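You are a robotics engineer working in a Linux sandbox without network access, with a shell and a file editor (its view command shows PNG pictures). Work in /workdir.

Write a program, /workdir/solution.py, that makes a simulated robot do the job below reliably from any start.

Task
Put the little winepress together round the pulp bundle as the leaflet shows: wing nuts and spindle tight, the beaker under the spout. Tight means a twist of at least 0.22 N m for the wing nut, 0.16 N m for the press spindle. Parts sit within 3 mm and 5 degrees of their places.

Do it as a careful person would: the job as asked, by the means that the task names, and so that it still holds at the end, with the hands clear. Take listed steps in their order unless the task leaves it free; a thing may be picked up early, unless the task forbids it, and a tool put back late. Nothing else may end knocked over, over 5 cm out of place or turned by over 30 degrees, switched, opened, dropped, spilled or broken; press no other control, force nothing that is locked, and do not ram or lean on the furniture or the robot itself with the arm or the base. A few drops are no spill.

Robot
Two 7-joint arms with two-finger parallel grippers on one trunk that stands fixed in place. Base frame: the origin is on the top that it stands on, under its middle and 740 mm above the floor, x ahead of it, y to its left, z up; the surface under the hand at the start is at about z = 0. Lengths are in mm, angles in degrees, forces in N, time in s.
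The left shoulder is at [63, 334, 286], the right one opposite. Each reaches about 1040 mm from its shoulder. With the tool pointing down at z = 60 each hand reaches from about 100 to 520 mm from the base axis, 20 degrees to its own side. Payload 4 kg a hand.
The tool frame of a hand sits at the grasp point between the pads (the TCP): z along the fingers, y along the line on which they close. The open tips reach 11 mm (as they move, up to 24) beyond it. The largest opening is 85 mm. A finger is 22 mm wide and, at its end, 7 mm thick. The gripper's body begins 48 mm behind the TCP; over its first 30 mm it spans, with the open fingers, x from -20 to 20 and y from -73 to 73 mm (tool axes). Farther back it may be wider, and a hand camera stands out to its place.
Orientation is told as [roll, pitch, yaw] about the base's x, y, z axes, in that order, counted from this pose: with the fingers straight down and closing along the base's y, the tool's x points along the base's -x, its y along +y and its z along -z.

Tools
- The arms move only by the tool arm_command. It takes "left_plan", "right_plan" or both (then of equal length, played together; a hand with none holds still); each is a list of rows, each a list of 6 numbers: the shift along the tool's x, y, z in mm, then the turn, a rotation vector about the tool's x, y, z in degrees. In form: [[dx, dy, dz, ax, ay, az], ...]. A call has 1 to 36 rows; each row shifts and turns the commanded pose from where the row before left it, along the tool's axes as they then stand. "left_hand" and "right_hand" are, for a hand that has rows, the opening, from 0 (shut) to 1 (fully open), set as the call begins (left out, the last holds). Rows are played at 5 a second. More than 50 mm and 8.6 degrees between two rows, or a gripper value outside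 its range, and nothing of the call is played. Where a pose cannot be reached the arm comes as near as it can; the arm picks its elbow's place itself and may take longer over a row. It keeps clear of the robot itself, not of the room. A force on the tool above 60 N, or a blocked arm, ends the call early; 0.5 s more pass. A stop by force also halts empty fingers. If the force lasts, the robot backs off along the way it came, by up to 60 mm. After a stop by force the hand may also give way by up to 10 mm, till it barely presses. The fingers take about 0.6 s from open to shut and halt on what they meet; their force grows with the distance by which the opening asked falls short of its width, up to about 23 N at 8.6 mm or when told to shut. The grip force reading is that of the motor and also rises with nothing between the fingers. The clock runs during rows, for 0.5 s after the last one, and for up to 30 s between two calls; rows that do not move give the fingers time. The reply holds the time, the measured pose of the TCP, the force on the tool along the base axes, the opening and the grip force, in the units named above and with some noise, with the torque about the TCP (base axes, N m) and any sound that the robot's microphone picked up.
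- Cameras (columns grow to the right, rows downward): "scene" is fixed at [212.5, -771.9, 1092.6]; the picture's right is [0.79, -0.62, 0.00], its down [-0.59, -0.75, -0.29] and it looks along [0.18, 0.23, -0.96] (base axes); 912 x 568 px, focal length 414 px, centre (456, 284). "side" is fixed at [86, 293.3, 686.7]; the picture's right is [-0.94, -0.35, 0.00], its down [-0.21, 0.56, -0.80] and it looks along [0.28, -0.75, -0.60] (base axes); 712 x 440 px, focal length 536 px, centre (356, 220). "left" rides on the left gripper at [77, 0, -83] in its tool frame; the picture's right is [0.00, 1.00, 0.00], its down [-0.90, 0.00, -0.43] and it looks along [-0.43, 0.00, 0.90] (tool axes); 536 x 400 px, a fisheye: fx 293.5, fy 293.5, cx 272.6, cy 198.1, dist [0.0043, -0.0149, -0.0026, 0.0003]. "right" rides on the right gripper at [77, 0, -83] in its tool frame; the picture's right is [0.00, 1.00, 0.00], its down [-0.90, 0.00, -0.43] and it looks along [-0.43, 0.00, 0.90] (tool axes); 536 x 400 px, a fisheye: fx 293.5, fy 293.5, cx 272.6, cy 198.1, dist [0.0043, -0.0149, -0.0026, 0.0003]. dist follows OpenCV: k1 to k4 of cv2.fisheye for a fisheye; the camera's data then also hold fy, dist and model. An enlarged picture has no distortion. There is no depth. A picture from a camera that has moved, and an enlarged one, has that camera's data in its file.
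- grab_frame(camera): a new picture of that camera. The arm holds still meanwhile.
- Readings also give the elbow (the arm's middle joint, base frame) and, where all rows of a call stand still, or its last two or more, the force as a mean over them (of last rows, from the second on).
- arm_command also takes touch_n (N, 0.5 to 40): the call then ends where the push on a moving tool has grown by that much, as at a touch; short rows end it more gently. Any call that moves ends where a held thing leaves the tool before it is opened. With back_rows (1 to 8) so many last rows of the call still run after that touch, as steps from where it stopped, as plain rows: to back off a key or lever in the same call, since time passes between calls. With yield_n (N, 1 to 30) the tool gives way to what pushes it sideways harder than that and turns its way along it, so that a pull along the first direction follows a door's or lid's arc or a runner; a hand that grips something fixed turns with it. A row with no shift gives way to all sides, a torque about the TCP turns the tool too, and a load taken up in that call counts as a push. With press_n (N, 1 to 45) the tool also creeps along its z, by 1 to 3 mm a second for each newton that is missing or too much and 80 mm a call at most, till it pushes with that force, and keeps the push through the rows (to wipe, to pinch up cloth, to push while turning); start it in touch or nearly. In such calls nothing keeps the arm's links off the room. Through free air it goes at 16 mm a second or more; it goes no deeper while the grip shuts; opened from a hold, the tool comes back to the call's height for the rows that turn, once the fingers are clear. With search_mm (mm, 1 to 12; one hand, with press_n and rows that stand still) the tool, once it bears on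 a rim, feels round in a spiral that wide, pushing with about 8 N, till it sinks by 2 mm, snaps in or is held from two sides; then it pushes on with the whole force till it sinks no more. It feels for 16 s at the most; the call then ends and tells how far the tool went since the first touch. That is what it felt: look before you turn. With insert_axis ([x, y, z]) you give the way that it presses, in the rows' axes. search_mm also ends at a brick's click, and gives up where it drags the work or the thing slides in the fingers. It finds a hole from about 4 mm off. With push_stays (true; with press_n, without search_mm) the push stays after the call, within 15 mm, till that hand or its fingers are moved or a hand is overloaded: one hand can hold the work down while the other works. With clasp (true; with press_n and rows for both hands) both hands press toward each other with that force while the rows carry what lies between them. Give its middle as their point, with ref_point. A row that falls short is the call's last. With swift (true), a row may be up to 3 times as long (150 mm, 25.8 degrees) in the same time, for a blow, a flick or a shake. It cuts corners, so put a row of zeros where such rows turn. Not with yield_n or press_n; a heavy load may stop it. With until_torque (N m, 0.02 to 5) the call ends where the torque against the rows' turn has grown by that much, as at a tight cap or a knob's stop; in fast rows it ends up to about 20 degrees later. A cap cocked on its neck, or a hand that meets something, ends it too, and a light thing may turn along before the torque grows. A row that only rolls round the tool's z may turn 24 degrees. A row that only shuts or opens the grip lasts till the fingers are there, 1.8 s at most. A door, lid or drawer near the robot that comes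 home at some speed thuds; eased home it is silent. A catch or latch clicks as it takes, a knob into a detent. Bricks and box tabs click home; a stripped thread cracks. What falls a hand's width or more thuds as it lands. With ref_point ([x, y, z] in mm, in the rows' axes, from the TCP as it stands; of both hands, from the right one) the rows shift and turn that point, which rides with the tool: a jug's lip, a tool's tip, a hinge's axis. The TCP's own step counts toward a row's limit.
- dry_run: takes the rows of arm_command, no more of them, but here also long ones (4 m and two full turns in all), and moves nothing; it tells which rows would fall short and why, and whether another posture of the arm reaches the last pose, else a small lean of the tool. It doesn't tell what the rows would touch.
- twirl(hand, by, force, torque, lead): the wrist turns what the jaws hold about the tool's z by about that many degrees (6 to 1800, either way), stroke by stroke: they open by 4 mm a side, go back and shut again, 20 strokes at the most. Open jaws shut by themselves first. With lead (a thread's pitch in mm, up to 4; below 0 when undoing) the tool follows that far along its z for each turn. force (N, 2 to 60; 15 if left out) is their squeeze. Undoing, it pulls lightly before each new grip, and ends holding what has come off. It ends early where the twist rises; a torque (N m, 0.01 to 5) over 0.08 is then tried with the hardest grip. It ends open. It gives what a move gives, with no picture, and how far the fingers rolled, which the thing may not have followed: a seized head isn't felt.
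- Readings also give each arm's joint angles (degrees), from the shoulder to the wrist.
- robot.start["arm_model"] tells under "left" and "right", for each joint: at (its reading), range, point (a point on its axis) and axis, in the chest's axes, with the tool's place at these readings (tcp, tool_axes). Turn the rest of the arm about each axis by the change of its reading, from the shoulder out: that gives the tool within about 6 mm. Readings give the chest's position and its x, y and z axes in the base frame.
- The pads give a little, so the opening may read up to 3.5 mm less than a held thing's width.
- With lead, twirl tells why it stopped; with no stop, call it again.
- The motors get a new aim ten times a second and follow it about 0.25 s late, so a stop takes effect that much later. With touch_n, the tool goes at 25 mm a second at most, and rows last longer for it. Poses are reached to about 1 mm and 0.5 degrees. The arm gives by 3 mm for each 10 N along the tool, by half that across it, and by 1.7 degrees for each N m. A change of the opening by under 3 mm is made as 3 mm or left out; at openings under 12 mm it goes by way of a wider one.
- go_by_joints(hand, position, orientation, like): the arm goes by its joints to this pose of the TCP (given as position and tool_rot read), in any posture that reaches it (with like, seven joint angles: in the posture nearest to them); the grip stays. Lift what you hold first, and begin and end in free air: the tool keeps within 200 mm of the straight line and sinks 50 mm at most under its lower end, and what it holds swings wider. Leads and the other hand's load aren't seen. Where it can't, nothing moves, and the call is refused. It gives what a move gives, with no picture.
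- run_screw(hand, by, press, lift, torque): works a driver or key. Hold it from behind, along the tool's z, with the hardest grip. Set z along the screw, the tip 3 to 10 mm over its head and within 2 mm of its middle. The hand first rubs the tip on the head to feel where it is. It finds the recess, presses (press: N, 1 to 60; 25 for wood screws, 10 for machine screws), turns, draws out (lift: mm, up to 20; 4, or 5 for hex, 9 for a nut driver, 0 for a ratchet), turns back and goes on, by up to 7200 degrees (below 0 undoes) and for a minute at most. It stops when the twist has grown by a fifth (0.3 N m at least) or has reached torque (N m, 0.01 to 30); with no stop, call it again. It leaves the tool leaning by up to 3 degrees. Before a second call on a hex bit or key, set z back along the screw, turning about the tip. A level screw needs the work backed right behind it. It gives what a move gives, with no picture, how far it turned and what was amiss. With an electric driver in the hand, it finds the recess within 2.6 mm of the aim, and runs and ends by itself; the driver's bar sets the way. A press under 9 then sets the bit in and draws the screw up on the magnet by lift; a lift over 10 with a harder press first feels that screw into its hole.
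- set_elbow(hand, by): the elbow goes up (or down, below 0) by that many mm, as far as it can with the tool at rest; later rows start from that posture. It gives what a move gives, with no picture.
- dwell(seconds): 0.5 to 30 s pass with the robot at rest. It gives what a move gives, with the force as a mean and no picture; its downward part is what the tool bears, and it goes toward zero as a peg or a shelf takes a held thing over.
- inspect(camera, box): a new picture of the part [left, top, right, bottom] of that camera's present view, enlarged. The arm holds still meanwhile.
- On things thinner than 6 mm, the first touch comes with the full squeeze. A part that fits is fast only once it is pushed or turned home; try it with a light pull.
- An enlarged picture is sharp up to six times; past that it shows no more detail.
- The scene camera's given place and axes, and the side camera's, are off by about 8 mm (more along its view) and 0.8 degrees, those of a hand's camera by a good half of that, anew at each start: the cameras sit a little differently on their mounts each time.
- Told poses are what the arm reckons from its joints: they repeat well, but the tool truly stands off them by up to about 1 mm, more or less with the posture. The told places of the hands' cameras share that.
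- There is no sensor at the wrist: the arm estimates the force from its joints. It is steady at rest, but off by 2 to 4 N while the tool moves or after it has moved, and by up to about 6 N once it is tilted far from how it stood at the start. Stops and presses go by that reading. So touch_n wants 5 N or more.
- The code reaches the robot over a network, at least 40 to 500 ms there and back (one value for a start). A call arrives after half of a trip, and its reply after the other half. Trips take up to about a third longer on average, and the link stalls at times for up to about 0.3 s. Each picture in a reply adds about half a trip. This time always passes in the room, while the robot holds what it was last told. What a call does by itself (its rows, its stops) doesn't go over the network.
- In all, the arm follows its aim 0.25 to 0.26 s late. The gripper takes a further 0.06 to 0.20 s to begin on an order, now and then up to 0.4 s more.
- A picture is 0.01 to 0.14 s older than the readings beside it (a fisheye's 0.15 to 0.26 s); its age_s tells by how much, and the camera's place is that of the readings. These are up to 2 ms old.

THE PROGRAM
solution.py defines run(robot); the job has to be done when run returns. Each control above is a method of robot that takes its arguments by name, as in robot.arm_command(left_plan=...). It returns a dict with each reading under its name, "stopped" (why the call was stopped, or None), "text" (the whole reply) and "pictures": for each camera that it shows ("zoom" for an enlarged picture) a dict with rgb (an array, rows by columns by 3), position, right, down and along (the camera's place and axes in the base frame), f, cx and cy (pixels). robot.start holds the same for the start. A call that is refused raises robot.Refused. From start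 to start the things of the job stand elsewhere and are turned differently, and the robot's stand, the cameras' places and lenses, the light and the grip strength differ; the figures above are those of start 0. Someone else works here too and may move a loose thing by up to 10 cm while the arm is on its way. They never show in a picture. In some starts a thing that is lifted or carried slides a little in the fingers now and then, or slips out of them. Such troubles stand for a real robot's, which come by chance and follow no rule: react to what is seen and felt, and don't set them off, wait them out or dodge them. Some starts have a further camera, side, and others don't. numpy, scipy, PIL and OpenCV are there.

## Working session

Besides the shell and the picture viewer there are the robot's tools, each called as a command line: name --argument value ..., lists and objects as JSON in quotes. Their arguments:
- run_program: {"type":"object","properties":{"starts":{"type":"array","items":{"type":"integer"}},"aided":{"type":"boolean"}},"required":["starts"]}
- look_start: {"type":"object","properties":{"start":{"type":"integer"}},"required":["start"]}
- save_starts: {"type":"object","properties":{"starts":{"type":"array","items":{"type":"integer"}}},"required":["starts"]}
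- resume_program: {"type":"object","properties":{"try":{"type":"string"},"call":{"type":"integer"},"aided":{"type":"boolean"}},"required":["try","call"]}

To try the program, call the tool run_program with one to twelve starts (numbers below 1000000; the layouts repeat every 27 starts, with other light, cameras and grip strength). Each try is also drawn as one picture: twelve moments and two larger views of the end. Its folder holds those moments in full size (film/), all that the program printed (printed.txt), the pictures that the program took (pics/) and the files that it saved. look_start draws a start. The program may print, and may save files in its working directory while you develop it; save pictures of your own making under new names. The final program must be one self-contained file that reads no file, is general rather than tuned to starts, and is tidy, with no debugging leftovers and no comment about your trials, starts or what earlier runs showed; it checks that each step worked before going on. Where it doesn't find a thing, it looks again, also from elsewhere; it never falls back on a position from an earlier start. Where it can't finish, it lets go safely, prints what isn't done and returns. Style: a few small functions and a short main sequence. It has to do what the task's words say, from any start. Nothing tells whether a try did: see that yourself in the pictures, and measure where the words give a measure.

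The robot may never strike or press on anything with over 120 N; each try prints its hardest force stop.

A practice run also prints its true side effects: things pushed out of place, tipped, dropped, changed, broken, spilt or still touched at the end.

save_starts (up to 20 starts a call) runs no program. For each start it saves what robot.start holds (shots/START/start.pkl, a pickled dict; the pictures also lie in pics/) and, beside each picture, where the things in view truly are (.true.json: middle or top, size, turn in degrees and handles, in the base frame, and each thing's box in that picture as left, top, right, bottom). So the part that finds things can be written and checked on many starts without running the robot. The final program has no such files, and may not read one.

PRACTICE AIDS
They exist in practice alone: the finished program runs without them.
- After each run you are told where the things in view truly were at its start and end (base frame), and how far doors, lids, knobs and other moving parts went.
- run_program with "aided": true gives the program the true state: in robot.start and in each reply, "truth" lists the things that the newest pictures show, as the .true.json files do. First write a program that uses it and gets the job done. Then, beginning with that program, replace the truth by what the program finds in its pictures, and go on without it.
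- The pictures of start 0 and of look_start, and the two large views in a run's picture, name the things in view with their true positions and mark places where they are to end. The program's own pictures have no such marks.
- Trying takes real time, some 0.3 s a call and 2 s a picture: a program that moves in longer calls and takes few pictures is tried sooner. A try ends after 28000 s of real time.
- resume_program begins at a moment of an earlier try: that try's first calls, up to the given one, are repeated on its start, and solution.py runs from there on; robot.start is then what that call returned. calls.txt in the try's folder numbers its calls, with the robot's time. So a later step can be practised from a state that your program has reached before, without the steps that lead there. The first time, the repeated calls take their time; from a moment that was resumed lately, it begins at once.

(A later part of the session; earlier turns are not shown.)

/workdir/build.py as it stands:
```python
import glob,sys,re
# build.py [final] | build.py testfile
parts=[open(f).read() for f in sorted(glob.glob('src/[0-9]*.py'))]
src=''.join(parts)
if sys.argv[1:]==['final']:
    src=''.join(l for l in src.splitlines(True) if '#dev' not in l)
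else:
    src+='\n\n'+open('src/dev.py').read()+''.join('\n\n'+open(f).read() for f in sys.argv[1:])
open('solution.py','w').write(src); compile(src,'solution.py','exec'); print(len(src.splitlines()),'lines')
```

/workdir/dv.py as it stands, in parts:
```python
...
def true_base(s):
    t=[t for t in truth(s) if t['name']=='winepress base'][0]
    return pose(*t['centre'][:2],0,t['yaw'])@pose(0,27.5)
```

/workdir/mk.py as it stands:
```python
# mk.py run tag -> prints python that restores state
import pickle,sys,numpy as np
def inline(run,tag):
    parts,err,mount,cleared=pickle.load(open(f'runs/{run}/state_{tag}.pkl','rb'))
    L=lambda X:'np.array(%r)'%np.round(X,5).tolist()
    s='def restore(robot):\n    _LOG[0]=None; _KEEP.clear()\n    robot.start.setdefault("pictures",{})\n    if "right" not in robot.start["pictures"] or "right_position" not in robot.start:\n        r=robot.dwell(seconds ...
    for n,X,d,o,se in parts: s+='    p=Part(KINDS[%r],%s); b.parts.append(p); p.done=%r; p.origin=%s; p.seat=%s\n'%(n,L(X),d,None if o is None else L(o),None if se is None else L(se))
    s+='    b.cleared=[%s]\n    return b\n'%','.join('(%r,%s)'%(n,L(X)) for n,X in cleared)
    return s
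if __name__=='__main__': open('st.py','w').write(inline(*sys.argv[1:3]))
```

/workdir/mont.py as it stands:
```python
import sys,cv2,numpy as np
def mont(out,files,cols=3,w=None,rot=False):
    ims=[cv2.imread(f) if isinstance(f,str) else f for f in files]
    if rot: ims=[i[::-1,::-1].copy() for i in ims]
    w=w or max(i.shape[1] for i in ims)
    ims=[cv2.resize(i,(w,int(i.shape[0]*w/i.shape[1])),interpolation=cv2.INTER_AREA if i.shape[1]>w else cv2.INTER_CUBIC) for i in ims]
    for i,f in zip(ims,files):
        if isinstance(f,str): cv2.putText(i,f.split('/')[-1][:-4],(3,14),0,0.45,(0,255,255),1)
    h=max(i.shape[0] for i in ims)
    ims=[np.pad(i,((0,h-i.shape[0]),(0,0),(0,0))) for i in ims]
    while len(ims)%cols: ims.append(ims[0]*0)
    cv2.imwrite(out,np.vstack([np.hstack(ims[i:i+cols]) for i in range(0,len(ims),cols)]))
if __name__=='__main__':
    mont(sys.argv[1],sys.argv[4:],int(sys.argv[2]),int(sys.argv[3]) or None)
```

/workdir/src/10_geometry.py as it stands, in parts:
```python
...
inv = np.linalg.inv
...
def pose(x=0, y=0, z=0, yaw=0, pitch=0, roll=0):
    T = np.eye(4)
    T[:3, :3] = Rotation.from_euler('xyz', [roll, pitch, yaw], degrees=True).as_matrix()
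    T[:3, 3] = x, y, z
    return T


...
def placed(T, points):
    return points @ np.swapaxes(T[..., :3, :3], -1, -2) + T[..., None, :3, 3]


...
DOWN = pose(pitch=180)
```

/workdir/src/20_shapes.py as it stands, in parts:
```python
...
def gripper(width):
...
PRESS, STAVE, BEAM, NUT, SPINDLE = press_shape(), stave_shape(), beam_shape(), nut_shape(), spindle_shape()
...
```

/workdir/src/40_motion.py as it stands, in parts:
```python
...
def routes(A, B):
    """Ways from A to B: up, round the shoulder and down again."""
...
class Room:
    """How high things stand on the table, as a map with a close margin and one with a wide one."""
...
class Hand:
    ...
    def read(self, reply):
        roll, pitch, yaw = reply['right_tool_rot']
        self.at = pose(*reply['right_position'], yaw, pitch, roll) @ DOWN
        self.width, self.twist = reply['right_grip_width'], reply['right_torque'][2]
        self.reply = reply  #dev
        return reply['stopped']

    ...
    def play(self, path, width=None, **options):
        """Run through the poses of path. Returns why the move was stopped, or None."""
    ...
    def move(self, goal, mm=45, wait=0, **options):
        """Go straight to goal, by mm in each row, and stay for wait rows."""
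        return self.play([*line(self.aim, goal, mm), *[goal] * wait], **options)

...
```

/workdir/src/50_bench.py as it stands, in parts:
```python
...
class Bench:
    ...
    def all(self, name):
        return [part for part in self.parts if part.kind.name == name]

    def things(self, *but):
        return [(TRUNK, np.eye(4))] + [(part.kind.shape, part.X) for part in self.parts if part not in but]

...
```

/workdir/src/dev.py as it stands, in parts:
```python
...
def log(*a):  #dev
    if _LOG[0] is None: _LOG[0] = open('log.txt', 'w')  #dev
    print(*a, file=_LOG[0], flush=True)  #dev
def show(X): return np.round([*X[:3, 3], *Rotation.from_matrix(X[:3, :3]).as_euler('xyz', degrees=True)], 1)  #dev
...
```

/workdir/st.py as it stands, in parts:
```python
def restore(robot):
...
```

```bash
cd /workdir && sed -n '/STATE tightspindle0/,$p' runs/026_start43/log.txt | cut -c1-300;  sed -n '/STATE tightspindle0/,$p' runs/026_start39/log.txt | cut -c1-300
```

```text
STATE tightspindle0 t 1241.5
grip beaker direct 2.95 [ 182.7 -327.1   52.5    0.   -30.   150. ] 3
  travel [ 182.7 -327.1  107.5    0.   -30.   150. ] cost 11 11 top 281.0
   t 1246.2 11 {'right_hand': 1.0} [ 181.2 -327.2  107.9    0.2  -30.1  150.1] err [-1.2  0.9  0.3 -0.3 -0.1 -0.1] F [-0.8, -0.6, 0.8] Tz 0.03 w 85.2 J [-66, 54, -79, 136, 35, 62, -74] 
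locate beaker 0.48 [ 161.8 -344.    -0.    -0.4   -0.1    0. ] moved [-3.9 -0.3 -0.3  0.   0.1  0. ]
     -> fit122
grip beaker direct 2.95 [ 178.8 -327.4   52.2    0.   -30.   150. ] 3
   t 1248.1 3 {'right_hand': 0.27058823529411763} [ 179.5 -326.8  107.    -0.2  -30.   149.9] err [-0.8  0.1  0.3 -0.  -0.1 -0. ] F [1.4, 0.2, -0.4] Tz 0.42 w 23.3 J [-66, 54, -79, 137, 36, 61, -74] 
   t 1250.9 6 {'touch_n': 10} [ 179.2 -327.1   52.2   -0.2  -30.   149.9] err [-1.   0.5  0.1 -0.  -0.1 -0. ] F [0.6, 0.7, 1.1] Tz 0.39 w 23.3 J [-60, 60, -68, 139, 47, 53, -78] 
   t 1252.2 1 {'right_hand': 0.0} [ 179.3 -327.1   52.3   -0.2  -30.   149.9] err [-1.   0.4  0.  -0.  -0.1 -0. ] F [0.4, 0.6, 0.7] Tz 0.37 w 6.7 J [-60, 60, -68, 139, 47, 53, -78] 
   t 1254.3 7  [ 179.5 -327.6  101.9   -0.2  -30.   149.9] err [-0.3  0.8  0.5 -0.  -0.1 -0. ] F [0.9, 0.1, -1.5] Tz 0.32 w 6.7 J [-66, 55, -78, 137, 36, 61, -74] 
  travel [ 215.  -284.9  125.1   -0.6  -30.3  -89.4] cost 23 23 top 160.0
   t 1260.0 23  [ 214.3 -285.2  125.2   -0.8  -30.3  -89.2] err [-0.3 -0.7 -0.   0.1  0.  -0.2] F [-0.1, -2.1, -0.4] Tz 0.05 w 6.7 J [0, 54, -85, 137, 48, 86, -34] 
hold beaker 0.42 moved [-3.8 -1.3  2.7 -0.5 -0.9  0.5]
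     -> fit123
press 0.38 moved [ 3.9  2.1  0.  -0.  -0.   0.1]
     -> fit124
   t 1261.7 2  [ 218.8 -284.5  126.2   -1.3  -29.6  -89. ] err [-0.3 -0.7 -0.6  0.2 -0.1  0.1] F [1.1, -3.6, 1.4] Tz 0.06 w 6.7 J [-2, 55, -86, 137, 48, 87, -33] 
   t 1266.6 11 {'touch_n': 8} [ 246.8 -284.1   56.4   -1.2  -29.6  -89. ] err [-2.8 -0.8 -5.1  0.1 -0.1  0.1] F [-1.0, -1.3, 2.2] Tz 0.24 w 6.7 J [0, 64, -74, 137, 63, 84, -35] stopped in row 11 (right hand): the force on the tool changed by as much as was asked; the commanded pose now lies on the r
put short by [-0.1  0.2 -0.8 -0.  -0.1  0.2] 0.8
   t 1267.7 1 {'right_hand': 0.22} [ 246.8 -284.1   56.3   -1.2  -29.6  -89. ] err [ 0.1 -0.7  0.1  0.1 -0.1  0.1] F [-1.3, -1.8, 1.0] Tz 0.25 w 18.7 J [0, 64, -74, 137, 63, 84, -35] 
   t 1269.0 3  [ 246.6 -284.6  112.    -1.1  -29.3  -88.9] err [-0.7 -0.9 -0.3 -0.1  0.2 -0. ] F [-1.5, -0.7, 1.4] Tz 0.11 w 18.7 J [-4, 57, -83, 135, 53, 87, -28] 
   t 1270.4 1 {'right_hand': 1.0} [ 246.6 -284.5  111.6   -1.1  -29.5  -88.9] err [-0.4 -0.9  0.  -0.1 -0.  -0. ] F [-2.8, -0.6, 0.8] Tz 0.13 w 84.7 J [-4, 57, -82, 135, 53, 87, -28] 
locate beaker 0.48 [ 268.1 -294.1    2.7    0.7   -0.4  120.6] moved [ 1.4 -0.7  0.1  0.7 -0.4  0. ]
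     -> fit125
press 0.34 moved [-0.9 -0.8  0.  -0.   0.  -0.4]
     -> fit126
offset beaker [ 1.  -0.1  0.1] 0.8
STATE beaker0 t 1270.4
  travel [ 378.7 -123.   400.     0.    15.   123. ] cost 38 29 top 400.0
   t 1277.9 29 {'right_hand': 1.0} [ 378.1 -122.9  400.1   -0.1   14.7  122.9] err [-0.4  0.4 -0.2  0.1 -0.3  0.1] F [-0.6, -0.7, 0.8] Tz 0.23 w 85.2 J [0, 19, -63, 79, 30, 99, -118] 
STATE tightspindle0 t 1271.0
grip beaker direct 1.4 [ 359.1 -748.8   52.     0.   -15.   105. ] 3
  travel [ 359.1 -748.8  107.     0.   -15.   105. ] cost 14 14 top 281.0
   t 1278.7 14 {'right_hand': 1.0} [ 360.4 -748.8  107.2    0.2  -14.9  105.3] err [ 0.3 -1.3 -0.3 -0.3  0.1 -0.3] F [1.9, -0.3, -0.3] Tz 0.01 w 84.8 J [-84, 68, -70, 69, 50, 90, -52] 
locate beaker 0.43 [ 381.5 -737.     0.9   -0.1   -0.    -0. ] moved [ 1.4  3.   1.1  0.2 -0.1 -0. ]
     -> fit111
grip beaker direct 1.32 [ 360.4 -745.8   53.1   -0.   -15.   105. ] 3
   t 1283.1 3 {'right_hand': 0.27058823529411763} [ 360.9 -745.8  108.    -0.1  -14.8  104.9] err [ 0.4 -1.8 -0.3 -0.2  0.3 -0.2] F [1.5, -0.8, -0.6] Tz -0.05 w 23.7 J [-84, 67, -70, 70, 49, 89, -53] 
   t 1286.0 6 {'touch_n': 10} [ 361.1 -745.4   53.3   -0.1  -14.8  105. ] err [ 0.  -2.1 -0.5 -0.2  0.3 -0.3] F [0.9, -0.5, 0.5] Tz 0.04 w 23.7 J [-84, 72, -68, 72, 52, 84, -54] 
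   t 1287.3 1 {'right_hand': 0.0} [ 360.9 -745.5   53.4    0.   -14.8  104.9] err [ 0.  -1.9 -0.6 -0.3  0.3 -0.2] F [0.8, -0.4, 0.7] Tz 0.04 w 6.7 J [-84, 72, -68, 72, 52, 84, -54] 
   t 1289.3 6  [ 360.4 -745.5  103.8   -0.1  -14.8  105. ] err [-0.1 -1.4 -0.8 -0.2  0.3 -0.3] F [0.2, -0.1, -1.2] Tz 0.12 w 6.7 J [-84, 68, -70, 70, 50, 89, -53] 
  travel [ 206.3 -454.5  126.8    0.   -14.9   16.9] cost inf 16 top 127.0
   t 1292.8 7  [ 360.7 -744.7  376.4   -0.1  -14.3  105.1] err [ 0.4 -1.9  3.6 -0.2  0.8 -0.4] F [1.5, -0.7, -2.5] Tz 0.02 w 6.7 J [-61, 42, -14, 34, 4, 118, -24] right hand out of reach, approached as far as the arm can: row 7 (row 7: joint 6 at its end (1 is at the shoulder); short by 5.0 mm and 0
   t 1298.7 0 joints [ 206.3 -454.7  399.9    0.2   -0.1   17. ] err [ 0.  -0.2  0.1 -0.2 -0.1 -0.1] F [3.1, -0.8, -0.1] Tz -0.01 w 6.7 J [-42, -17, 0, 103, 0, 94, -122] 
  travel [ 206.3 -454.5  126.8    0.   -14.9   16.9] cost inf 12 top 400.0
TROUBLE the arm has no way there
  travel [ 360.9 -745.5   90.4    0.   -14.8  104.9] cost 18 18 top 400.0
   t 1303.5 18  [ 360.1 -745.7   90.4   -0.1  -14.7  105. ] err [-0.   0.8  0.   0.1  0.1 -0.1] F [0.4, -0.3, -1.0] Tz -0.04 w 6.7 J [-56, 50, 2, 73, -6, 72, -15] 
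hold beaker 0.37 moved [-1.7  1.5  0.8  1.2 -0.1 -0.3]
     -> fit112
   t 1305.2 2  [ 364.3 -746.    90.4    1.4  -14.8  104.6] err [-0.3 -0.6  0.4 -0.   0.  -0.1] F [1.1, -0.2, -0.6] Tz 0.1 w 6.7 J [-55, 50, 2, 71, -5, 73, -16] 
   t 1307.9 5 {'touch_n': 8} [ 363.5 -746.8   53.4    1.4  -14.8  104.6] err [-1.1  0.5 -4.5 -0.   0.  -0.1] F [0.2, -0.2, 0.8] Tz -0.03 w 6.7 J [-55, 53, 2, 73, -6, 69, -16] stopped in row 5 (right hand): the force on the tool changed by as much as was asked; the commanded pose now lies on the row'
put short by [ 0.7 -0.4  2.2 -0.1 -0.1  0. ] -2.3
   t 1309.0 1 {'right_hand': 0.22} [ 363.5 -746.8   53.2    1.4  -14.8  104.6] err [ 0.2  0.4  0.2 -0.1  0.  -0.1] F [0.3, -0.3, 0.1] Tz -0.03 w 18.9 J [-55, 53, 2, 73, -6, 69, -16] 
   t 1310.3 3  [ 364.  -746.9  108.2    1.4  -14.7  104.6] err [ 0.5 -0.1  0.1 -0.1  0.1 -0.1] F [1.2, 1.1, -2.3] Tz 0.03 w 18.9 J [-55, 49, 3, 70, -6, 75, -16] 
grip beaker direct 1.33 [ 360.4 -745.8   53.1   -0.   -15.   105. ] 3
  travel [ 360.4 -745.8  108.1   -0.   -15.   105. ] cost 3 3 top 108.0
   t 1315.5 3 {'right_hand': 1.0} [ 360.6 -745.2  107.8    0.2  -14.9  104.9] err [-0.4 -0.4  0.4 -0.2  0.1  0.1] F [1.1, 0.0, -1.9] Tz -0.04 w 84.8 J [-56, 49, 2, 71, -6, 74, -15] 
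locate beaker 0.46 [ 382.1 -738.6    1.3   -0.8   -0.     0. ] moved [ 0.5 -1.5  0.4 -0.7 -0.   0. ]
     -> fit113
grip beaker direct 1.31 [ 360.9 -746.9   53.5   -0.   -15.   105. ] 3
   t 1319.9 3 {'right_hand': 0.27058823529411763} [ 360.9 -747.5  108.7   -0.2  -15.   105.1] err [ 0.  -0.2  0.2  0.   0.1  0. ] F [0.8, 0.9, -1.7] Tz -0.13 w 23.2 J [-56, 49, 2, 71, -6, 75, -15] 
   t 1322.8 6 {'touch_n': 10} [ 361.  -747.4   53.8   -0.2  -15.   105.1] err [-0.  -0.3  0.1  0.   0.1  0. ] F [0.6, -0.7, 0.0] Tz -0.02 w 23.2 J [-56, 53, 2, 73, -7, 68, -14] 
   t 1324.1 1 {'right_hand': 0.0} [ 360.9 -747.5   53.7   -0.2  -15.   105.1] err [ 0.1 -0.2  0.2  0.   0.1  0. ] F [0.5, -0.7, 0.2] Tz -0.03 w 6.7 J [-56, 53, 2, 73, -7, 68, -14] 
   t 1326.1 6  [ 360.6 -747.3  104.    -0.2  -15.   105.1] err [-0.1  0.1  0.6  0.   0.1  0. ] F [1.2, 0.1, -2.2] Tz -0.09 w 6.7 J [-56, 49, 3, 71, -7, 74, -14] 
  travel [ 192.8 -479.5  126.6   -0.4  -15.8   92.1] cost 21 21 top 290.0
   t 1331.4 21  [ 192.4 -478.9  126.4   -0.3  -16.    92.1] err [-0.5  0.3  0.4 -0.1 -0.2  0. ] F [1.7, -0.3, -0.6] Tz 0.02 w 6.7 J [-56, 15, 6, 134, -12, 46, -17] 
hold beaker 0.4 moved [-0.8  2.1  1.4  2.5 -0.4 -0.9]
     -> fit114
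press 0.45 moved [ 2.1 -0.8 -0.   0.  -0.  -0.5]
     -> fit115
   t 1333.2 2  [ 195.3 -482.2  128.1    2.3  -15.1   90.9] err [ 0.2 -0.2 -0.2 -0.   0.1 -0.2] F [0.5, 0.2, -1.7] Tz -0.12 w 6.7 J [-53, 15, 6, 133, -10, 47, -23] 
   t 1338.3 11 {'touch_n': 8} [ 223.8 -480.7   57.7    2.3  -15.1   90.9] err [-1.5 -0.5 -4.6 -0.   0.1 -0.2] F [0.9, 0.0, 0.1] Tz 0.26 w 6.7 J [-52, 28, 1, 135, -14, 32, -23] stopped in row 11 (right hand): the force on the tool changed by as much as was asked; the commanded pose now lies on the ro
put short by [ 0.5 -1.1 -0.2  0.1  0.3 -0.2] 0.0
   t 1339.4 1 {'right_hand': 0.22} [ 223.7 -480.8   57.7    2.3  -15.1   90.9] err [-0.2 -0.6  0.1 -0.   0.1 -0.2] F [0.6, -0.1, -0.1] Tz 0.24 w 18.9 J [-52, 28, 1, 135, -14, 32, -23] 
   t 1340.7 3  [ 223.1 -481.1  113.3    2.2  -15.    90.9] err [-0.1 -0.  -0.6  0.1  0.2 -0.2] F [0.8, -1.3, -1.9] Tz -0.02 w 18.9 J [-50, 18, 3, 132, -11, 44, -26] 
   t 1342.2 1 {'right_hand': 1.0} [ 222.5 -480.8  112.6    2.2  -15.1   90.9] err [-0.2  0.6  0.2  0.1  0.1 -0.2] F [-1.1, -1.3, -2.0] Tz 0.03 w 84.8 J [-51, 19, 3, 132, -11, 44, -26] 
locate beaker 0.53 [ 243.6 -475.8    4.2   -0.5    0.5  -13.6] moved [ 1.1 -0.8 -0.1 -0.5  0.5 -0. ]
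     -> fit116
press 0.33 moved [-1.2  0.9  0.  -0.  -0.   0.3]
     -> fit117
offset beaker [ 0.2 -1.4 -0.1] 0.7
STATE beaker0 t 1342.2
  travel [ 314.3 -612.4  400.     0.    15.    42. ] cost inf 10 top 400.0
   t 1345.0 6  [ 223.6 -480.7  380.2    2.1  -14.9   90.9] err [-0.4 -0.6 -0.1  0.2  0.3 -0.2] F [0.8, -0.8, -0.6] Tz 0.01 w 85.1 J [-47, -3, 6, 98, -7, 98, -37] 
   t 1348.6 0 joints [ 314.  -612.5  400.     0.2   -0.    41.9] err [ 0.3  0.1  0.  -0.2 -0.   0.1] F [1.2, 0.5, -0.9] Tz -0.03 w 85.1 J [-48, 9, 1, 79, 0, 92, -90] 
  travel [ 314.3 -612.4  400.     0.    15.    42. ] cost 4 4 top 400.0
   t 1350.4 4 {'right_hand': 1.0} [ 314.2 -613.   400.     0.    14.8   42. ] err [ 0.4 -0.4  0.1  0.  -0.2 -0. ] F [1.3, -1.7, 0.4] Tz -0.04 w 85.1 J [-38, 10, -2, 80, 15, 93, -102] 
```

```bash
cd /workdir && cat > pb.py <<'E'
import sys,re,glob,numpy as np
np.set_printoptions(precision=1,suppress=True,linewidth=200)
def nums(s): return [float(x) for x in re.findall(r'-?\d+\.?\d*',s)]
kinds=sys.argv[2:]
for kind in kinds:
  print('==',kind)
  for d in sorted(glob.glob(f'runs/{sys.argv[1]}_start*')):
    L=open(d+'/log.txt').read().split('\n'); out=[]
    for i,l in enumerate(L):
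        if l.startswith('hold '+kind) and L[i+2].startswith('press'):
            h=nums(l.split('moved')[1]); p=nums(L[i+2].split('moved')[1])
            puts=[]
            for m in L[i+1:i+12]:
                if m.startswith('put'): puts.append(np.array(nums(m.split('[')[1].split(']')[0])))
                if m.startswith(('locate','hold','TROUBLE')): break
            if len(puts)>1 or kind!='stave':
              if puts: out.append(f'h{np.array(h)[[0,1,2,4]]} p{np.array(p)[[0,1,5]]} '+' '.join(str(q[[0,1,2,5]]) for q in puts))
    for o in out: print(d[-2:],re.sub(r'\s+',' ',o))
E
python3 pb.py 026 beam nut stave spindle; python3 pb.py 024 beam nut
```

```text
== beam
39 h[-1. 0.1 -0.6 -0.3] p[ 0.2 -0.4 0.3] [ -1.3 0.3 -28. -0.1] [-2.3 0.8 2.1 -0.3]
40 h[ 0.3 0.1 -0.9 0.5] p[0.4 0.7 0. ] [-0.6 -0.6 1.2 0.1]
41 h[ 2.5 -1.6 -0. -0.2] p[-1.5 -1.8 1.4] [ 0.5 -0. 5. 0.4]
42 h[-1.1 -0.6 -0.3 0.3] p[0.7 0.2 0.2] [ 0.3 -0.1 -28.7 0.2] [-1.9 -0.3 1.3 0.2]
43 h[-1. -0.7 0.6 0.9] p[ 0.1 0.5 -0.2] [ -2.6 0.6 -28.9 0.2] [-2.2 -0.5 1.6 0. ]
44 h[ 0.1 0.3 -0.4 0.5] p[-0.4 1.9 0.2] [ -1.4 -0.8 -28.2 0. ] [-1.9 0.3 1.5 -0.5]
45 h[-0.2 0.5 -0.9 0.2] p[-1.7 0.1 -0.3] [0.3 0.4 0.3 0.1]
46 h[-1.3 0.8 0.8 -0.1] p[ 0.1 -0.2 0. ] [-10.5 1.2 -26.7 0.1] [-1.9 0.6 2.5 0.3]
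47 h[-1.2 -1.3 -0.9 -0.1] p[0.3 0.6 0.1] [ -2.7 0.1 -29.1 0.1] [-2.3 0.2 1.4 0.2]
48 h[-1. -0.4 -1.2 -0.3] p[0.2 0.5 0.2] [ -0.6 -0.6 -29. 0.1] [-2.6 0.2 0.8 -0.4]
49 h[-0.8 1. -0.8 0.5] p[-0.1 0.3 0.4] [ -0.9 0. -28.2 0. ] [-3.3 0.8 0.9 0.1]
50 h[-1.3 -0.4 -0.4 0.1] p[-0.2 0.7 0. ] [ -0.8 0.1 -29. -0.2] [-3.1 0.2 1.1 -0.1]
== nut
39 h[ 0.1 0.7 -0.2 0.3] p[0.9 1. 0.1] [-1.3 0.3 -5.6 0.1] [ 0.8 -1.2 -1.2 0.1]
39 h[ 0.6 0. -0.9 1.1] p[ 0.5 -1.8 0.4] [ 0.5 0.2 -7. -0.1] [ 1.1 -1.7 -2.2 0. ]
40 h[ 1.1 0.1 -0.3 1.2] p[ 0.3 -1.7 -0.3] [ 0.5 0.4 -6.3 -0.2] [ 1.6 -0.6 -1.3 0.1]
40 h[ 0.7 -0. 0.8 0.5] p[1.6 1.6 0.3] [ 1.3 -0.5 -6.5 -0.2] [ 1.9 -0.4 -1.6 -0.4]
41 h[-0.1 -0.7 0.8 0.1] p[ 1.8 -4.8 1.7] [0.1 0.1 5.4 0.1]
42 h[ 0.4 0.7 -0.2 0.9] p[ 0.4 -0.8 -0.1] [ 1.2 0.5 -6.7 0.2] [ 0.8 -1.3 -1.7 0.4]
42 h[-0.1 0. 0.9 0.5] p[ 1.7 -1.7 0.3] [ 0.5 -0.1 -5.8 0. ] [ 2.9 -3. -1.3 -0.3]
43 h[-1.1 -0.2 0.1 0. ] p[-2. 0.2 0.1] [ 0.5 0.5 -1.1 0.3]
43 h[-0.2 -0.1 -0. 1.1] p[ 0.5 -1.1 0.3] [-0.5 -0.8 -1.6 0.3]
44 h[0.6 0.2 0.3 0.3] p[-0.2 -1. -0.2] [ 0.1 0. -6.7 -0.3] [ 0.7 -0.6 -1.9 -0.1]
44 h[ 0.9 -0.4 -0.1 0.2] p[ 4.3 -0.3 0.3] [-0.7 -0.3 -5.8 0.1] [ 1.2 -0.8 1.2 0.1]
45 h[-0.7 1. 0.7 0.1] p[ 1.4 -1. 0.1] [ 1. -0.4 -2.4 -0.1]
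45 h[-0.7 0.8 0.5 -0.3] p[-0.3 -0.4 -0.4] [ 0.4 0.2 -6.1 0.1] [ 1.9 -0.4 -1.7 0.2]
46 h[0.8 0.5 1.1 0.6] p[-1.3 -1.7 -0. ] [-0.3 -0.7 -5.7 -0.1] [ 0.1 2.2 -0.8 0.5]
46 h[0.9 0.3 0.6 0.4] p[-1.7 1. 0.2] [ 0.2 0.1 -6.2 -0. ] [ 1.6 3.2 -1.1 -0.2]
47 h[-0.9 -0. 1.4 -0.3] p[ 1. -1.6 0.2] [-0.6 0.5 -5.9 -0.1] [ 1.2 -3.5 -1. 0.4]
47 h[-0.7 -0.4 0.5 0.3] p[ 0.3 -0.1 -0. ] [-0.1 0. -6.6 0. ] [ 0.5 -2.4 -1. 0.4]
48 h[-0.7 -0.5 0.4 1.2] p[ 1.8 -1.9 0.3] [ 0.3 0.1 -5.9 -0.1] [ 0.1 6.3 -6. -0.1]
48 h[ 0.1 0.1 -0.3 -0.5] p[-0.9 -0.5 -0.1] [ 0.1 -1.2 -1.5 0. ]
48 h[-0.6 -0.4 0. 0.8] p[ 0.6 0.9 -0.1] [-0.6 -0.9 -1.9 -0.1]
49 h[-0.5 0.4 0.5 0.2] p[ 2.3 -1. 0.2] [-0.6 -0. -6. -0.1] [ 0.9 -1.2 -1.2 0. ]
49 h[-2.7 1.2 2.8 -4.2] p[ 0.1 1.2 -0.1] [-0.1 -0.2 -3.8 -0.1] [-2.2 1. 1.3 -0.2]
== stave
43 h[-0.4 -0.3 0.8 -0.7] p[-0.4 -0.4 0. ] [ -1. -0.3 -15.7 -0. ] [ 0.8 5.1 4.1 -0.1]
43 h[-1.1 -0.1 -0.6 0.2] p[-0.4 -0.2 0.2] [ 0.1 1.1 -18.4 -0.1] [ 0.8 1.2 3.3 -0.4]
48 h[-0.4 0.8 -1.6 -0.6] p[-0.9 -0.3 -0.1] [ -0.4 -0.6 -16.8 -0.3] [-0.4 -1.3 1. -0.3]
49 h[ 1. 1.4 0.3 -1.8] p[ 0.2 -1.5 0.1] [ -9.6 -0.5 -14.7 -0.2] [ -3.5 1.8 -15. -1.4]
49 h[-0.4 2.2 2.4 -1.7] p[ 0.7 -1.6 0.1] [ -3.3 0.2 -15.4 -0.1] [ 2.5 1.6 -14.4 0. ]
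49 h[-0.3 0. -1.9 1.2] p[ 0.4 -0.1 -0.2] [ -3.8 0.3 -15.1 -0.1] [ 1.2 -2.7 -14. 1.2]
50 h[-0.1 0.2 -1. 0.8] p[-0.2 0.6 0. ] [ -8.2 -0.1 -13.5 0.2] [ 0.9 2.9 0.2 -0.4]
50 h[ 4.4 0.1 -5.4 -6.2] p[-0.4 -0.1 -1.2] [ 2.7 -0.7 -23.8 0.1] [ 0.6 -6. -21.2 -0.3]
== spindle
39 h[-0. 0.4 -0.2 -0.4] p[-0.9 -1.7 0.1] [-1.3 -0.5 0.7 0.1]
40 h[0. 0.1 1.4 1.9] p[-1.4 2.2 0.1] [ 0.4 -0.3 -2.3 0.3]
40 h[ 0.5 -0.3 0.2 -0.3] p[ 1.3 -2.5 -0.2] [ 0.8 -1.1 -0.8 -0.4]
42 h[ 0.6 -0.3 -0.8 0.6] p[ 2.5 2.1 -0.4] [ 0.8 -0.3 -2.2 0.1]
43 h[ 0.2 0.4 -1. 0.1] p[2.2 0.3 0. ] [ 0.8 0.4 -1.6 -0.1]
45 h[ 0.1 1.7 -0.9 -0.4] p[-0. 0.8 0.1] [ 1.4 -0.7 -0.5 0.1]
46 h[ 1.5 0.2 0.2 -1.7] p[ 1.2 -0.5 -0.4] [ 0.4 0.9 -0.9 -0.1]
47 h[ 0.3 -1.4 -0.8 0.1] p[ 0.5 -0.5 -0.3] [ 0.8 -0.4 -2. 0.1]
48 h[ 0.3 -0.5 -1.4 -0.3] p[ 1. 1. -0.1] [-0.2 0.2 -1.9 0.1]
49 h[-1.7 0.6 0.1 -0.1] p[ 3.5 -1.6 0.2] [-0.6 0.4 -1.3 0.2]
== beam
39 h[-0.8 -0.8 4.7 1.3] p[-0.2 -0.3 -0.1] [ -0.6 0.8 -28.3 0. ]
39 h[-0. -0. -0. 0.4] p[-0.1 -0.4 0. ] [-0.8 0.8 1.3 -0.1]
41 h[ 0.3 -0.6 -1.1 -0.1] p[-0.2 -0.7 -0.1] [ 0.2 0.4 0.6 -0.3]
46 h[-1.1 1.2 0.6 0.5] p[ 0.5 0.5 -0.1] [-0.2 -0.4 1.5 -0.3]
== nut
39 h[-0.5 -0.3 1.8 0.4] p[-0.5 1.2 -0.2] [ 0.2 0.5 -0.5 -0.2]
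39 h[ 1.2 0.6 -1.6 4.3] p[ 1.6 -1.5 0.3] [-3.1 -0.1 -2.5 0.2]
39 h[ 0.4 -0.8 -0.1 0.2] p[ 0.8 -0.1 0.2] [-1.7 -0.6 -0.8 0.2]
41 h[ 0.4 -0.2 -0.3 -1.2] p[-0.1 -0.2 -0.2] [ 1.4 -0.5 -1.3 0. ]
46 h[ 1.8 1.8 -1.8 -1. ] p[-1.6 0.7 0.2] [ 5.5 0.5 -1.8 -0.1]
46 h[-0. 0. -0.1 -3. ] p[-0.8 0.2 -0.1] [ 4.8 0.9 -2.3 -0. ]
46 h[ 0.5 -0.1 -0.7 -2.1] p[ 0.5 -0.3 0.1] [ 5. 0. -2.8 0.1]
46 h[-0.1 0. 0. -0.8] p[ 0.2 -0.1 0.1] [ 5.1 0.5 -1.1 -0.4]
46 h[-0.1 0. -0. -4.2] p[ 0.1 0.1 -0. ] [ 4.1 -0.3 -1.8 -0.2]
46 h[ 0.4 -0. -0.5 -4.2] p[-1.3 0.4 -0.1] [ 5.1 -0.5 -0.9 0.1]
```

```bash
cd /workdir && sed -n '/STATE follower0/,$p' runs/026_start41/log.txt | cut -c1-330 | head -60; python3 an.py 026 41
```

```text
STATE follower0 t 430.4
grip beam direct 0.46 [ 607.4 -298.2   24.8    0.    -0.  -179.3] 34
  travel [ 607.4 -298.2   79.8    0.    -0.  -179.3] cost 23 23 top 230.0
   t 436.9 23 {'right_hand': 1.0} [ 607.2 -299.    79.2    0.     0.  -179.4] err [-0.1  0.8  0.6  0.  -0.   0.1] F [1.9, 2.3, 1.0] Tz -0.01 w 85.3 J [-4, 46, -13, 82, 12, 53, -11] 
locate beam 0.64 [ 610.4 -296.3   -1.1    0.2   -0.1    0.8] moved [ 3.   1.8  0.2  0.  -0.2  0. ]
     -> fit069
grip beam direct 0.13 [ 610.3 -296.3   25.1    0.     0.  -179.2] 34
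   t 438.5 3 {'right_hand': 0.6352941176470588} [ 610.9 -295.8   80.     0.     0.  -179.4] err [ 0.4  0.4  0.7  0.  -0.   0.3] F [1.3, 1.5, 3.1] Tz -0.11 w 54.4 J [-4, 47, -13, 81, 12, 54, -12] 
   t 441.4 6 {'touch_n': 10} [ 611.1 -295.9   25.2    0.     0.  -179.4] err [ 0.6  0.5  0.5  0.  -0.   0.3] F [1.9, 2.8, 1.1] Tz -0.06 w 54.4 J [-3, 52, -12, 83, 12, 47, -12] 
   t 443.1 1 {'right_hand': 0.0} [ 610.6 -295.8   26.    -0.2   -0.  -179.2] err [ 0.1  0.4 -0.3  0.2 -0.   0.1] F [1.1, 3.1, 3.6] Tz -0.04 w 33.8 J [-3, 52, -12, 83, 12, 47, -12] 
   t 445.3 7  [ 611.4 -295.9   75.8    0.    -0.2 -179.1] err [ 0.9  0.5 -0.1  0.  -0.2  0. ] F [2.4, 3.0, -2.7] Tz 0.13 w 33.8 J [-4, 47, -14, 81, 13, 54, -12] 
  travel [ 228.5 -116.3  244.3   -0.    -0.1 -170.2] cost 23 23 top 290.0
   t 451.2 23  [ 229.5 -110.8  277.    -0.5    3.  -169.1] err [  1.9  -5.3 -32.7   0.5   3.1  -1.1] F [-3.0, -0.9, 5.4] Tz 0.18 w 35.6 J [22, -4, -29, 115, 0, 65, -41] stops so far: 1, the hardest at 63 N | stopped in row 23 (right hand): the force on the tool passed its limit at 63 N (the readings are from after the stop); th
TROUBLE stopped in row 23 (right hand): the force on the tool passed its limit at 63 N (the readings are from after the stop); the commanded pose is now the measured one
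  travel [ 610.6 -295.8   63.    -0.2   -0.  -179.2] cost 19 19 top 277.0
   t 456.1 19  [ 609.1 -298.2   59.4   -0.3   -0.5 -179.6] err [-1.5  2.4  3.6  0.1 -0.5  0.4] F [1.9, 1.5, 1.7] Tz 0.16 w 33.5 J [-3, 48, -12, 82, 11, 51, -11] stops so far: 1, the hardest at 63 N
   t 458.3 8  [ 608.3 -299.3  378.8   -0.4    0.1 -179.6] err [-0.8  1.1  1.2  0.1  0.6 -0. ] F [2.7, 2.5, -3.6] Tz -0.01 w 33.5 J [-2, 35, -12, 45, 7, 100, -6] stops so far: 1, the hardest at 63 N
   t 460.5 0 joints [ 610.3 -296.   399.9    0.1    0.1 -179.2] err [-0.3  0.2  0.1 -0.1  0.1  0. ] F [3.5, 1.8, -3.9] Tz 0.07 w 33.5 J [3, 36, 0, 38, 0, 105, -3] stops so far: 1, the hardest at 63 N
  travel [ 610.6 -295.8   63.    -0.2   -0.  -179.2] cost 10 10 top 400.0
   t 464.2 10  [ 611.1 -296.3   63.4    0.    -0.  -179.2] err [ 0.5  0.5 -0.4 -0.2  0.   0. ] F [2.2, 2.7, -2.5] Tz -0.05 w 33.5 J [3, 47, -1, 82, 1, 51, -3] stops so far: 1, the hardest at 63 N
hold beam 0.45 moved [ -9.1   0.4 -10.4   2.7  40.   -8.8]
     -> fit070
   t 466.9 7  [ 619.1 -296.3   47.8    4.5  -33.1  172.1] err [-2.3  0.6 -1.4  0.5  6.7 -1.5] F [3.4, 2.5, -1.7] Tz 0.07 w 33.5 J [3, 83, 1, 13, -3, 118, -9] right hand out of reach, approached as far as the arm can: row 6 (row 6: joint 6 at its end (1 is at the shoulder); short by 4.0 mm and 7.0 degrees) | stops so 
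   t 467.9 5 {'touch_n': 8} [ 617.9 -296.3   44.5    4.5  -33.4  172.1] err [-27.9   4.2 -30.2   0.5   6.4  -1.5] F [3.1, 2.1, -2.0] Tz 0.04 w 33.5 J [3, 83, 1, 13, -2, 118, -9] right hand out of reach, approached as far as the arm can: row 1 (row 1: joint 6 at its end (1 is at the shoulder); short by 6.0 mm and 1.0 degrees) | s
put short by [-23.6   3.  -24.2   0.6   6.4  -1.6] 33.8
   t 486.1 1 {'press_n': 8, 'search_mm': 6, 'insert_axis': [0.5504807400849955, -0.06550140842197043, 0.8322743059173541]} [ 618.7 -302.6   26.7    4.   -33.4  172.1] err [11.2  5.  14.4  0.5  0.  -0. ] F [4.3, 3.6, 3.1] Tz -0.21 w 33.5 J [2, 85, -1, 13, -1, 116, -9] right hand out of reach, approached as far as the arm can: row
FEEL stops so far: 1, the hardest at 63 N | None
put short by [-10.7   7.5 -11.1   1.1   6.4  -1.7] 16.0
   t 486.9 2  [ 618.2 -302.9   26.7    4.5  -33.8  171.8] err [11.5  5.4 15.3  0.7  6.  -1.3] F [5.9, 3.2, 5.4] Tz -0.02 w 33.5 J [2, 86, -1, 11, -1, 118, -9] right hand out of reach, approached as far as the arm can: row 1 (row 1: joint 6 at its end (1 is at the shoulder); short by 6.0 mm and 6.0 degrees) | stops so 
hold beam 0.37 moved [-3.4 -1.6 -3.6  1.2 -6.6  1.4]
     -> fit071
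   t 488.4 2  [ 616.5 -298.5   38.3    7.   -33.4  171.8] err [-0.7  0.2  4.9 -0.4 -0.2  0.2] F [2.3, 1.9, -2.1] Tz 0.04 w 33.5 J [3, 84, 0, 13, 0, 118, -9] stops so far: 1, the hardest at 63 N
   t 490.0 4 {'touch_n': 8} [ 619.5 -298.7   27.4    6.8  -33.1  171.9] err [-15.3   3.1 -22.7  -0.3   0.1   0.1] F [2.7, 1.9, -1.9] Tz -0.06 w 33.5 J [3, 86, 0, 10, 0, 118, -9] stops so far: 1, the hardest at 63 N | stopped in row 3 (right hand): the force on the tool changed by as much as was asked; the commanded pose now lies
put short by [-11.4   2.4 -16.9  -0.3   0.1   0.1] 20.5
   t 507.3 1 {'press_n': 8, 'search_mm': 6, 'insert_axis': [0.5495696220902875, -0.09952738343308701, 0.8294983607111598]} [ 619.5 -300.7   27.1    5.9  -33.3  172.4] err [ 2.   2.1 -1.   0.6  0.1 -0.4] F [1.4, 7.6, 4.9] Tz 0.25 w 33.5 J [3, 86, 0, 10, 0, 118, -9] right hand out of reach, approached as far as the arm can: row 1 
FEEL stops so far: 1, the hardest at 63 N | None
put short by [-11.    4.3 -16.5   0.3  -0.1  -0.3] 20.2
   t 508.3 2  [ 618.5 -301.8   38.2    7.   -33.1  171.3] err [ 1.3  3.3  4.  -0.2  0.   0.6] F [2.6, 2.8, -2.2] Tz -0.03 w 33.5 J [3, 84, 0, 12, 0, 118, -10] stops so far: 1, the hardest at 63 N
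  travel [ 619.8 -298.4   34.     6.7  -33.3  171.1] cost inf 7 top 38.0
   t 509.2 8  [ 616.2 -301.3   57.7    7.3  -32.9  171.1] err [174.1 -33.2 269.2  -0.2   0.2   0.2] F [1.7, 3.7, -3.4] Tz 0.24 w 33.5 J [3, 81, 0, 15, 1, 118, -10] right hand out of reach, approached as far as the arm can: row 1 (row 1: joint 6 at its end (1 is at the shoulder); short by 22.0 mm and 0.0 degrees) | stops so
   t 512.7 0 joints [ 620.3 -298.4  400.     0.    -0.1  173. ] err [ 0.5 -0.1  0.   0.  -0.1  0.1] F [1.1, 1.4, -3.5] Tz -0.05 w 33.5 J [3, 38, -1, 34, 1, 108, -10] stops so far: 1, the hardest at 63 N
  travel [ 619.8 -298.4   34.     6.7  -33.3  171.1] cost inf 13 top 400.0
  travel [ 619.8 -298.4   34.     6.7  -33.3  171.1] cost inf 13 top 400.0
   t 513.7 1  [ 620.2 -298.2  399.6    0.    -0.1  173. ] err [ 0.4 -0.3  0.4  0.  -0.1  0.1] F [0.8, 1.3, -3.6] Tz -0.11 w 33.5 J [3, 38, -1, 34, 1, 108, -10] stops so far: 1, the hardest at 63 N
   t 514.5 0 joints [ 620.2 -298.2  399.6    0.    -0.2  173. ] err [ 0.4 -0.3  0.4  0.  -0.2  0.1] F [0.9, 1.2, -3.6] Tz -0.11 w 33.5 J [3, 38, -1, 34, 1, 108, -10] stops so far: 1, the hardest at 63 N
  travel [ 619.8 -298.4   34.     6.7  -33.3  171.1] cost inf 13 top 400.0
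   t 530.4 20 {'touch_n': 6} [ 618.6 -299.    29.4    0.    -0.7  173. ] err [-1.1  0.7 -9.4  0.  -0.7  0.1] F [0.7, 2.5, -3.2] Tz -0.08 w 33.5 J [2, 51, -1, 80, 1, 49, -11] stops so far: 1, the hardest at 63 N | stopped in row 20 (right hand): the force on the tool changed by as much as was asked; the commanded pose now lies on
   t 531.4 1 {'right_hand': 0.5388235294117647} [ 619.3 -297.9   29.9    0.1   -0.2  173. ] err [-0.5 -0.5 -0.6 -0.1 -0.2  0.1] F [1.1, 2.9, 1.1] Tz -0.01 w 46.1 J [3, 51, -1, 81, 1, 48, -11] stops so far: 1, the hardest at 63 N
   t 532.6 3  [ 619.2 -298.4   84.8    0.1   -0.2  173. ] err [-0.6  0.1 -0.5 -0.1 -0.2  0.1] F [2.4, 2.2, -0.3] Tz -0.02 w 46.1 J [3, 46, -1, 79, 1, 55, -11] stops so far: 1, the hardest at 63 N
grip beam direct 0.42 [ 606.9 -296.9   45.4    0.    10.  -179.6] 34
  travel [ 606.9 -296.9  100.4    0.    10.  -179.6] cost 4 4 top 100.0
   t 535.5 4 {'right_hand': 1.0} [ 607.3 -297.2  101.     0.     9.9 -179.7] err [ 0.6  0.3 -0.5 -0.  -0.1  0.1] F [1.3, 1.6, 1.5] Tz -0.24 w 85.3 J [2, 38, -2, 93, 3, 38, -6] stops so far: 1, the hardest at 63 N
locate beam 0.34 [ 610.7 -293.3   19.3    2.3  -33.2   -1.9] moved [-2.8  3.3  1.7 -0.5 -0.1 -0.9]
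     -> fit072
SEARCH beam
  travel [250.   -0.9 400.    0.   15.  150. ] cost 19 19 top 400.0
   t 540.7 19 {'right_hand': 1.0} [250.6  -1.  401.    0.   15.  150. ] err [ 0.8 -0.2 -0.8  0.  -0.   0. ] F [1.5, 0.9, 1.3] Tz -0.15 w 85.3 J [67, 10, -6, 80, 16, 93, -102] stops so far: 1, the hardest at 63 N
  travel [ 378.7 -123.   400.     0.    15.   123. ] cost 6 6 top 400.0
   t 543.0 6 {'right_hand': 1.0} [ 379.  -123.5  400.3   -0.1   15.   123.1] err [ 0.7 -0.  -0.1  0.1 -0.  -0.1] F [-0.9, 3.0, 0.0] Tz -0.24 w 85.3 J [49, 10, 6, 80, 14, 92, -100] stops so far: 1, the hardest at 63 N
  travel [ 437.9 -290.3  400.     0.    15.    96. ] cost 6 6 top 400.0
026_start41 
  bundle0@142: L0.28 {left the tool; the commanded pose is now the measu} <the bundle has slipped out@88> L0.15 SEARCH found[308 -355 5 0 0 0] L0.28 H0.25 put0.2 L0.28 off [0.1 -1.3 0.2] 1.3
  stave6@322: L0.62 H0.54 [1.7 -0.4 5.0 -0.2 -2.0 -0.2] put1.3 L0.47 off [-0.1 0.1 0.1] 0.1
  hoop0@404: L0.57 H0.53 put-6.6 L0.58 off [1. 1. 0.2] 0.2
  beam0@864: L0.64 <stopped in row 23 (right hand): the force on the tool passed@451> H0.45 [-9.1 0.4 -10.4 2.7 40.0 -8.8] put33.8 FEEL() put16.0 H0.37 [-3.4 -1.6 -3.6 1.2 -6.6 1.4] put20.5 FEEL() put20.2 L0.34 SEARCH found[547 -288 -2 0 0 174] L0.73 H0.56 P0.1[-3.8, 8.3, -0.6] SEARCH <the base is not to be seen@623> H0.68 put-4.5 L0.68 H0.51 P0.03[-0.2, -3.7, 2.1] SEARCH <the base is not to be seen@715> H0.66 [-0.4 0.0 4.6 -0.3 -0.3 -0.1] put-4.1 L0.68 H0.52 P0.03[1.8, -3.2, 4.8] SEARCH found[391 -130 1 0 0 132] <the press does not show where it stood@776> {heard: thud } L0.07 SEARCH found[612 -288 -1 0 1
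  END: stop L0.41 H0.48 put0.6 L0.51 H0.42 P0.28[1.8, -4.8, 1.7] put-5.4 L0.18 <the nut sits badly@915> L0.16 SEARCH found[521 -51 5 89 4 46] stop <the nut lies where it cannot be gripped@932> stop <the nut lies where it cannot be gripped@932> stop <the nut lies where it cannot be gripped@932> stop <the nut lies where it cannot be gripped@932> stop <the nut lies where it cannot be gripped@932> stop <the nut lies where it cannot be gripped@932> <UP the nut lies where it cannot be gripped@932>
```

View /workdir/runs/026_start41/film.png

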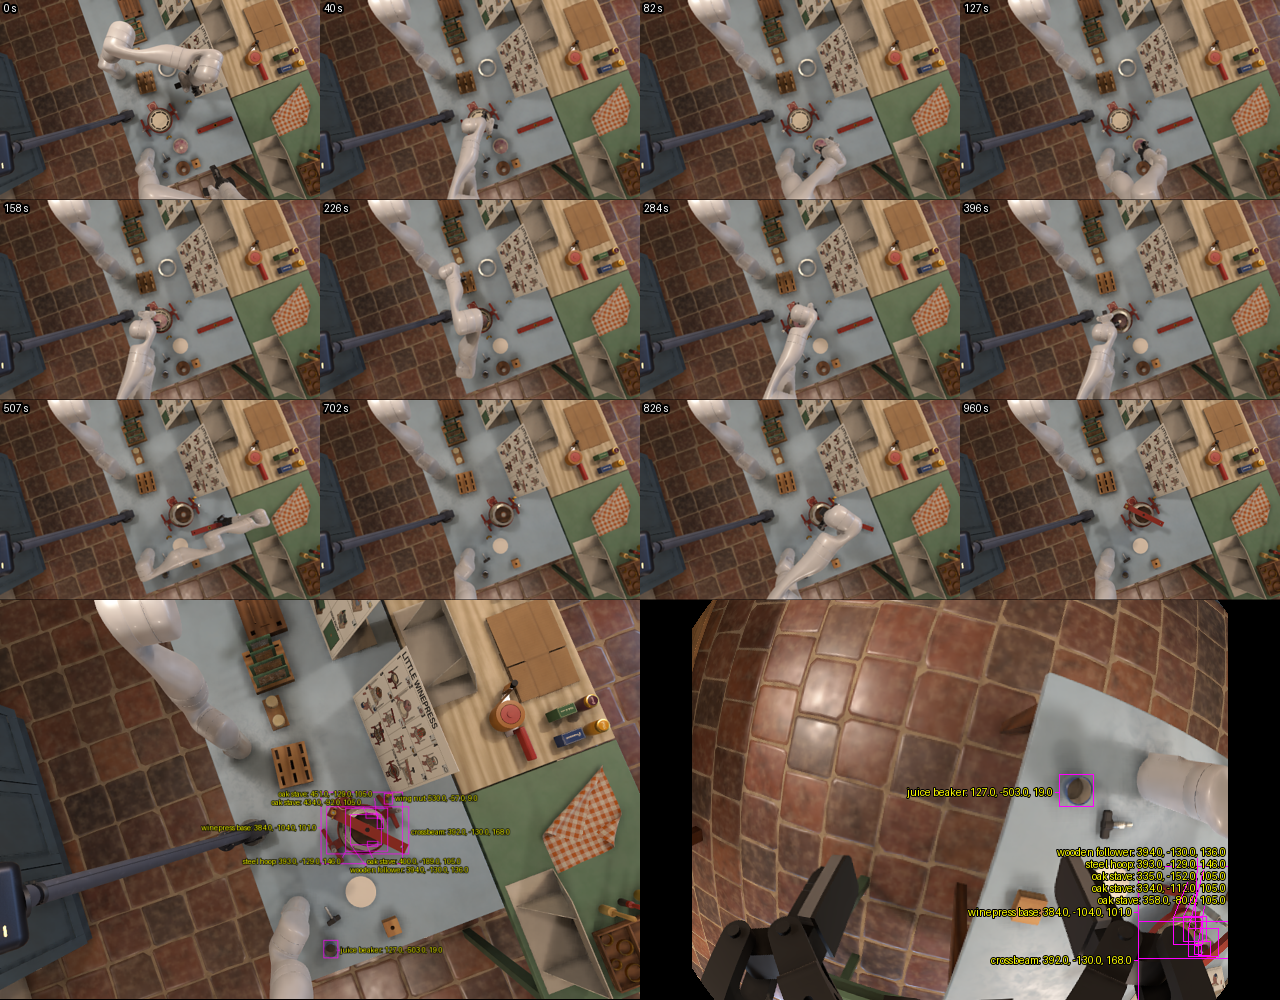

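```bash
cd /workdir && ls runs/026_start41/film; python3 - <<'E'
exec(open('dv.py').read())
for s in range(27):
    try: print(s, show(true_base(s))[[0,1,5]])
    except Exception as e: print(s,e)
E
```

```text
00_0s.png
01_40s.png
02_82s.png
03_127s.png
04_158s.png
05_226s.png
06_284s.png
07_396s.png
08_507s.png
09_702s.png
10_826s.png
11_960s.png
0 [ 436.5 -508.6  -87. ]
1 [ 404.5 -516.5  -89. ]
2 [ 392.4 -505.4  -95. ]
3 [ 346.5 -295.5    1. ]
4 [ 381.5 -450.5  -89. ]
5 [ 392.5 -498.   -92. ]
6 [ 371.4 -449.1  -86. ]
7 [ 376.5 -485.6  -87. ]
8 [ 290.  -367.2  101. ]
9 [ 371.4 -378.4  -95. ]
10 [ 340.5 -460.   -90. ]
11 [ 323.5 -443.4  -93. ]
12 [ 360.5 -468.   -88. ]
13 [ 439.5 -395.   -90. ]
14 [ 229.8 -117.1 -170. ]
15 [ 412.5 -521.5  -89. ]
16 [ 381.5 -289.5  -89. ]
17 [ 372.4 -450.9  -94. ]
18 [ 402.1 -525.8 -100. ]
19 [ 393.5 -514.5  -89. ]
20 [ 403.3 -523.1  -84. ]
21 [ 371.5 -497.   -88. ]
22 [ 334.5 -521.   -92. ]
23 [ 369.5 -486.5  -91. ]
24 [ 390.5 -410.   -90. ]
25 [ 380.  -298.5    0. ]
26 [305.5 -58.5  -1. ]
```

```bash
cd /workdir && grep -n ' 44[0-9]\.[0-9] s\| 45[0-9]\.[0-9] s' runs/026_start41/calls.txt; python3 mk.py 026_start41 follower0; cat > x6.py <<'E'
def run(robot):
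    b=restore(robot); hand=b.hand
    part=b.all('beam')[0]; part.X=pose(610.4,-296.3,-1.1,0.8)
    b.held,b.hold,b.pinched=part,inv(pose(610.6,-295.8,26,-179.2)@DOWN)@part.X,33.8
    goal=pose(228.5,-116.3,244.3,-170.2)@DOWN
    room=Room(b.things(part)); points=np.vstack([gripper(34).skin,placed(b.hold,BEAM.skin)])
    cost,path=min(((room.cost(p,points),p) for p in routes(hand.aim,goal)),key=lambda w:w[0])
    for T in path: log(show(T@DOWN))
    robot.grab_frame(camera='right'); robot.grab_frame(camera='scene')
    hand.play(path[1:-1])
    robot.grab_frame(camera='right'); robot.grab_frame(camera='scene')
    log(hand.reply['text'])
    hand.move(goal,touch_n=8)
    robot.grab_frame(camera='right'); robot.grab_frame(camera='scene')
E
python3 build.py st.py x6.py
```

```text
262:262 441.4 s arm_command
263:263 443.1 s arm_command
264:264 445.3 s arm_command
265:265 445.6 s dry_run
266:266 451.2 s arm_command
267:267 451.7 s dry_run
268:268 456.1 s arm_command
269:269 458.3 s arm_command
1369 lines
```

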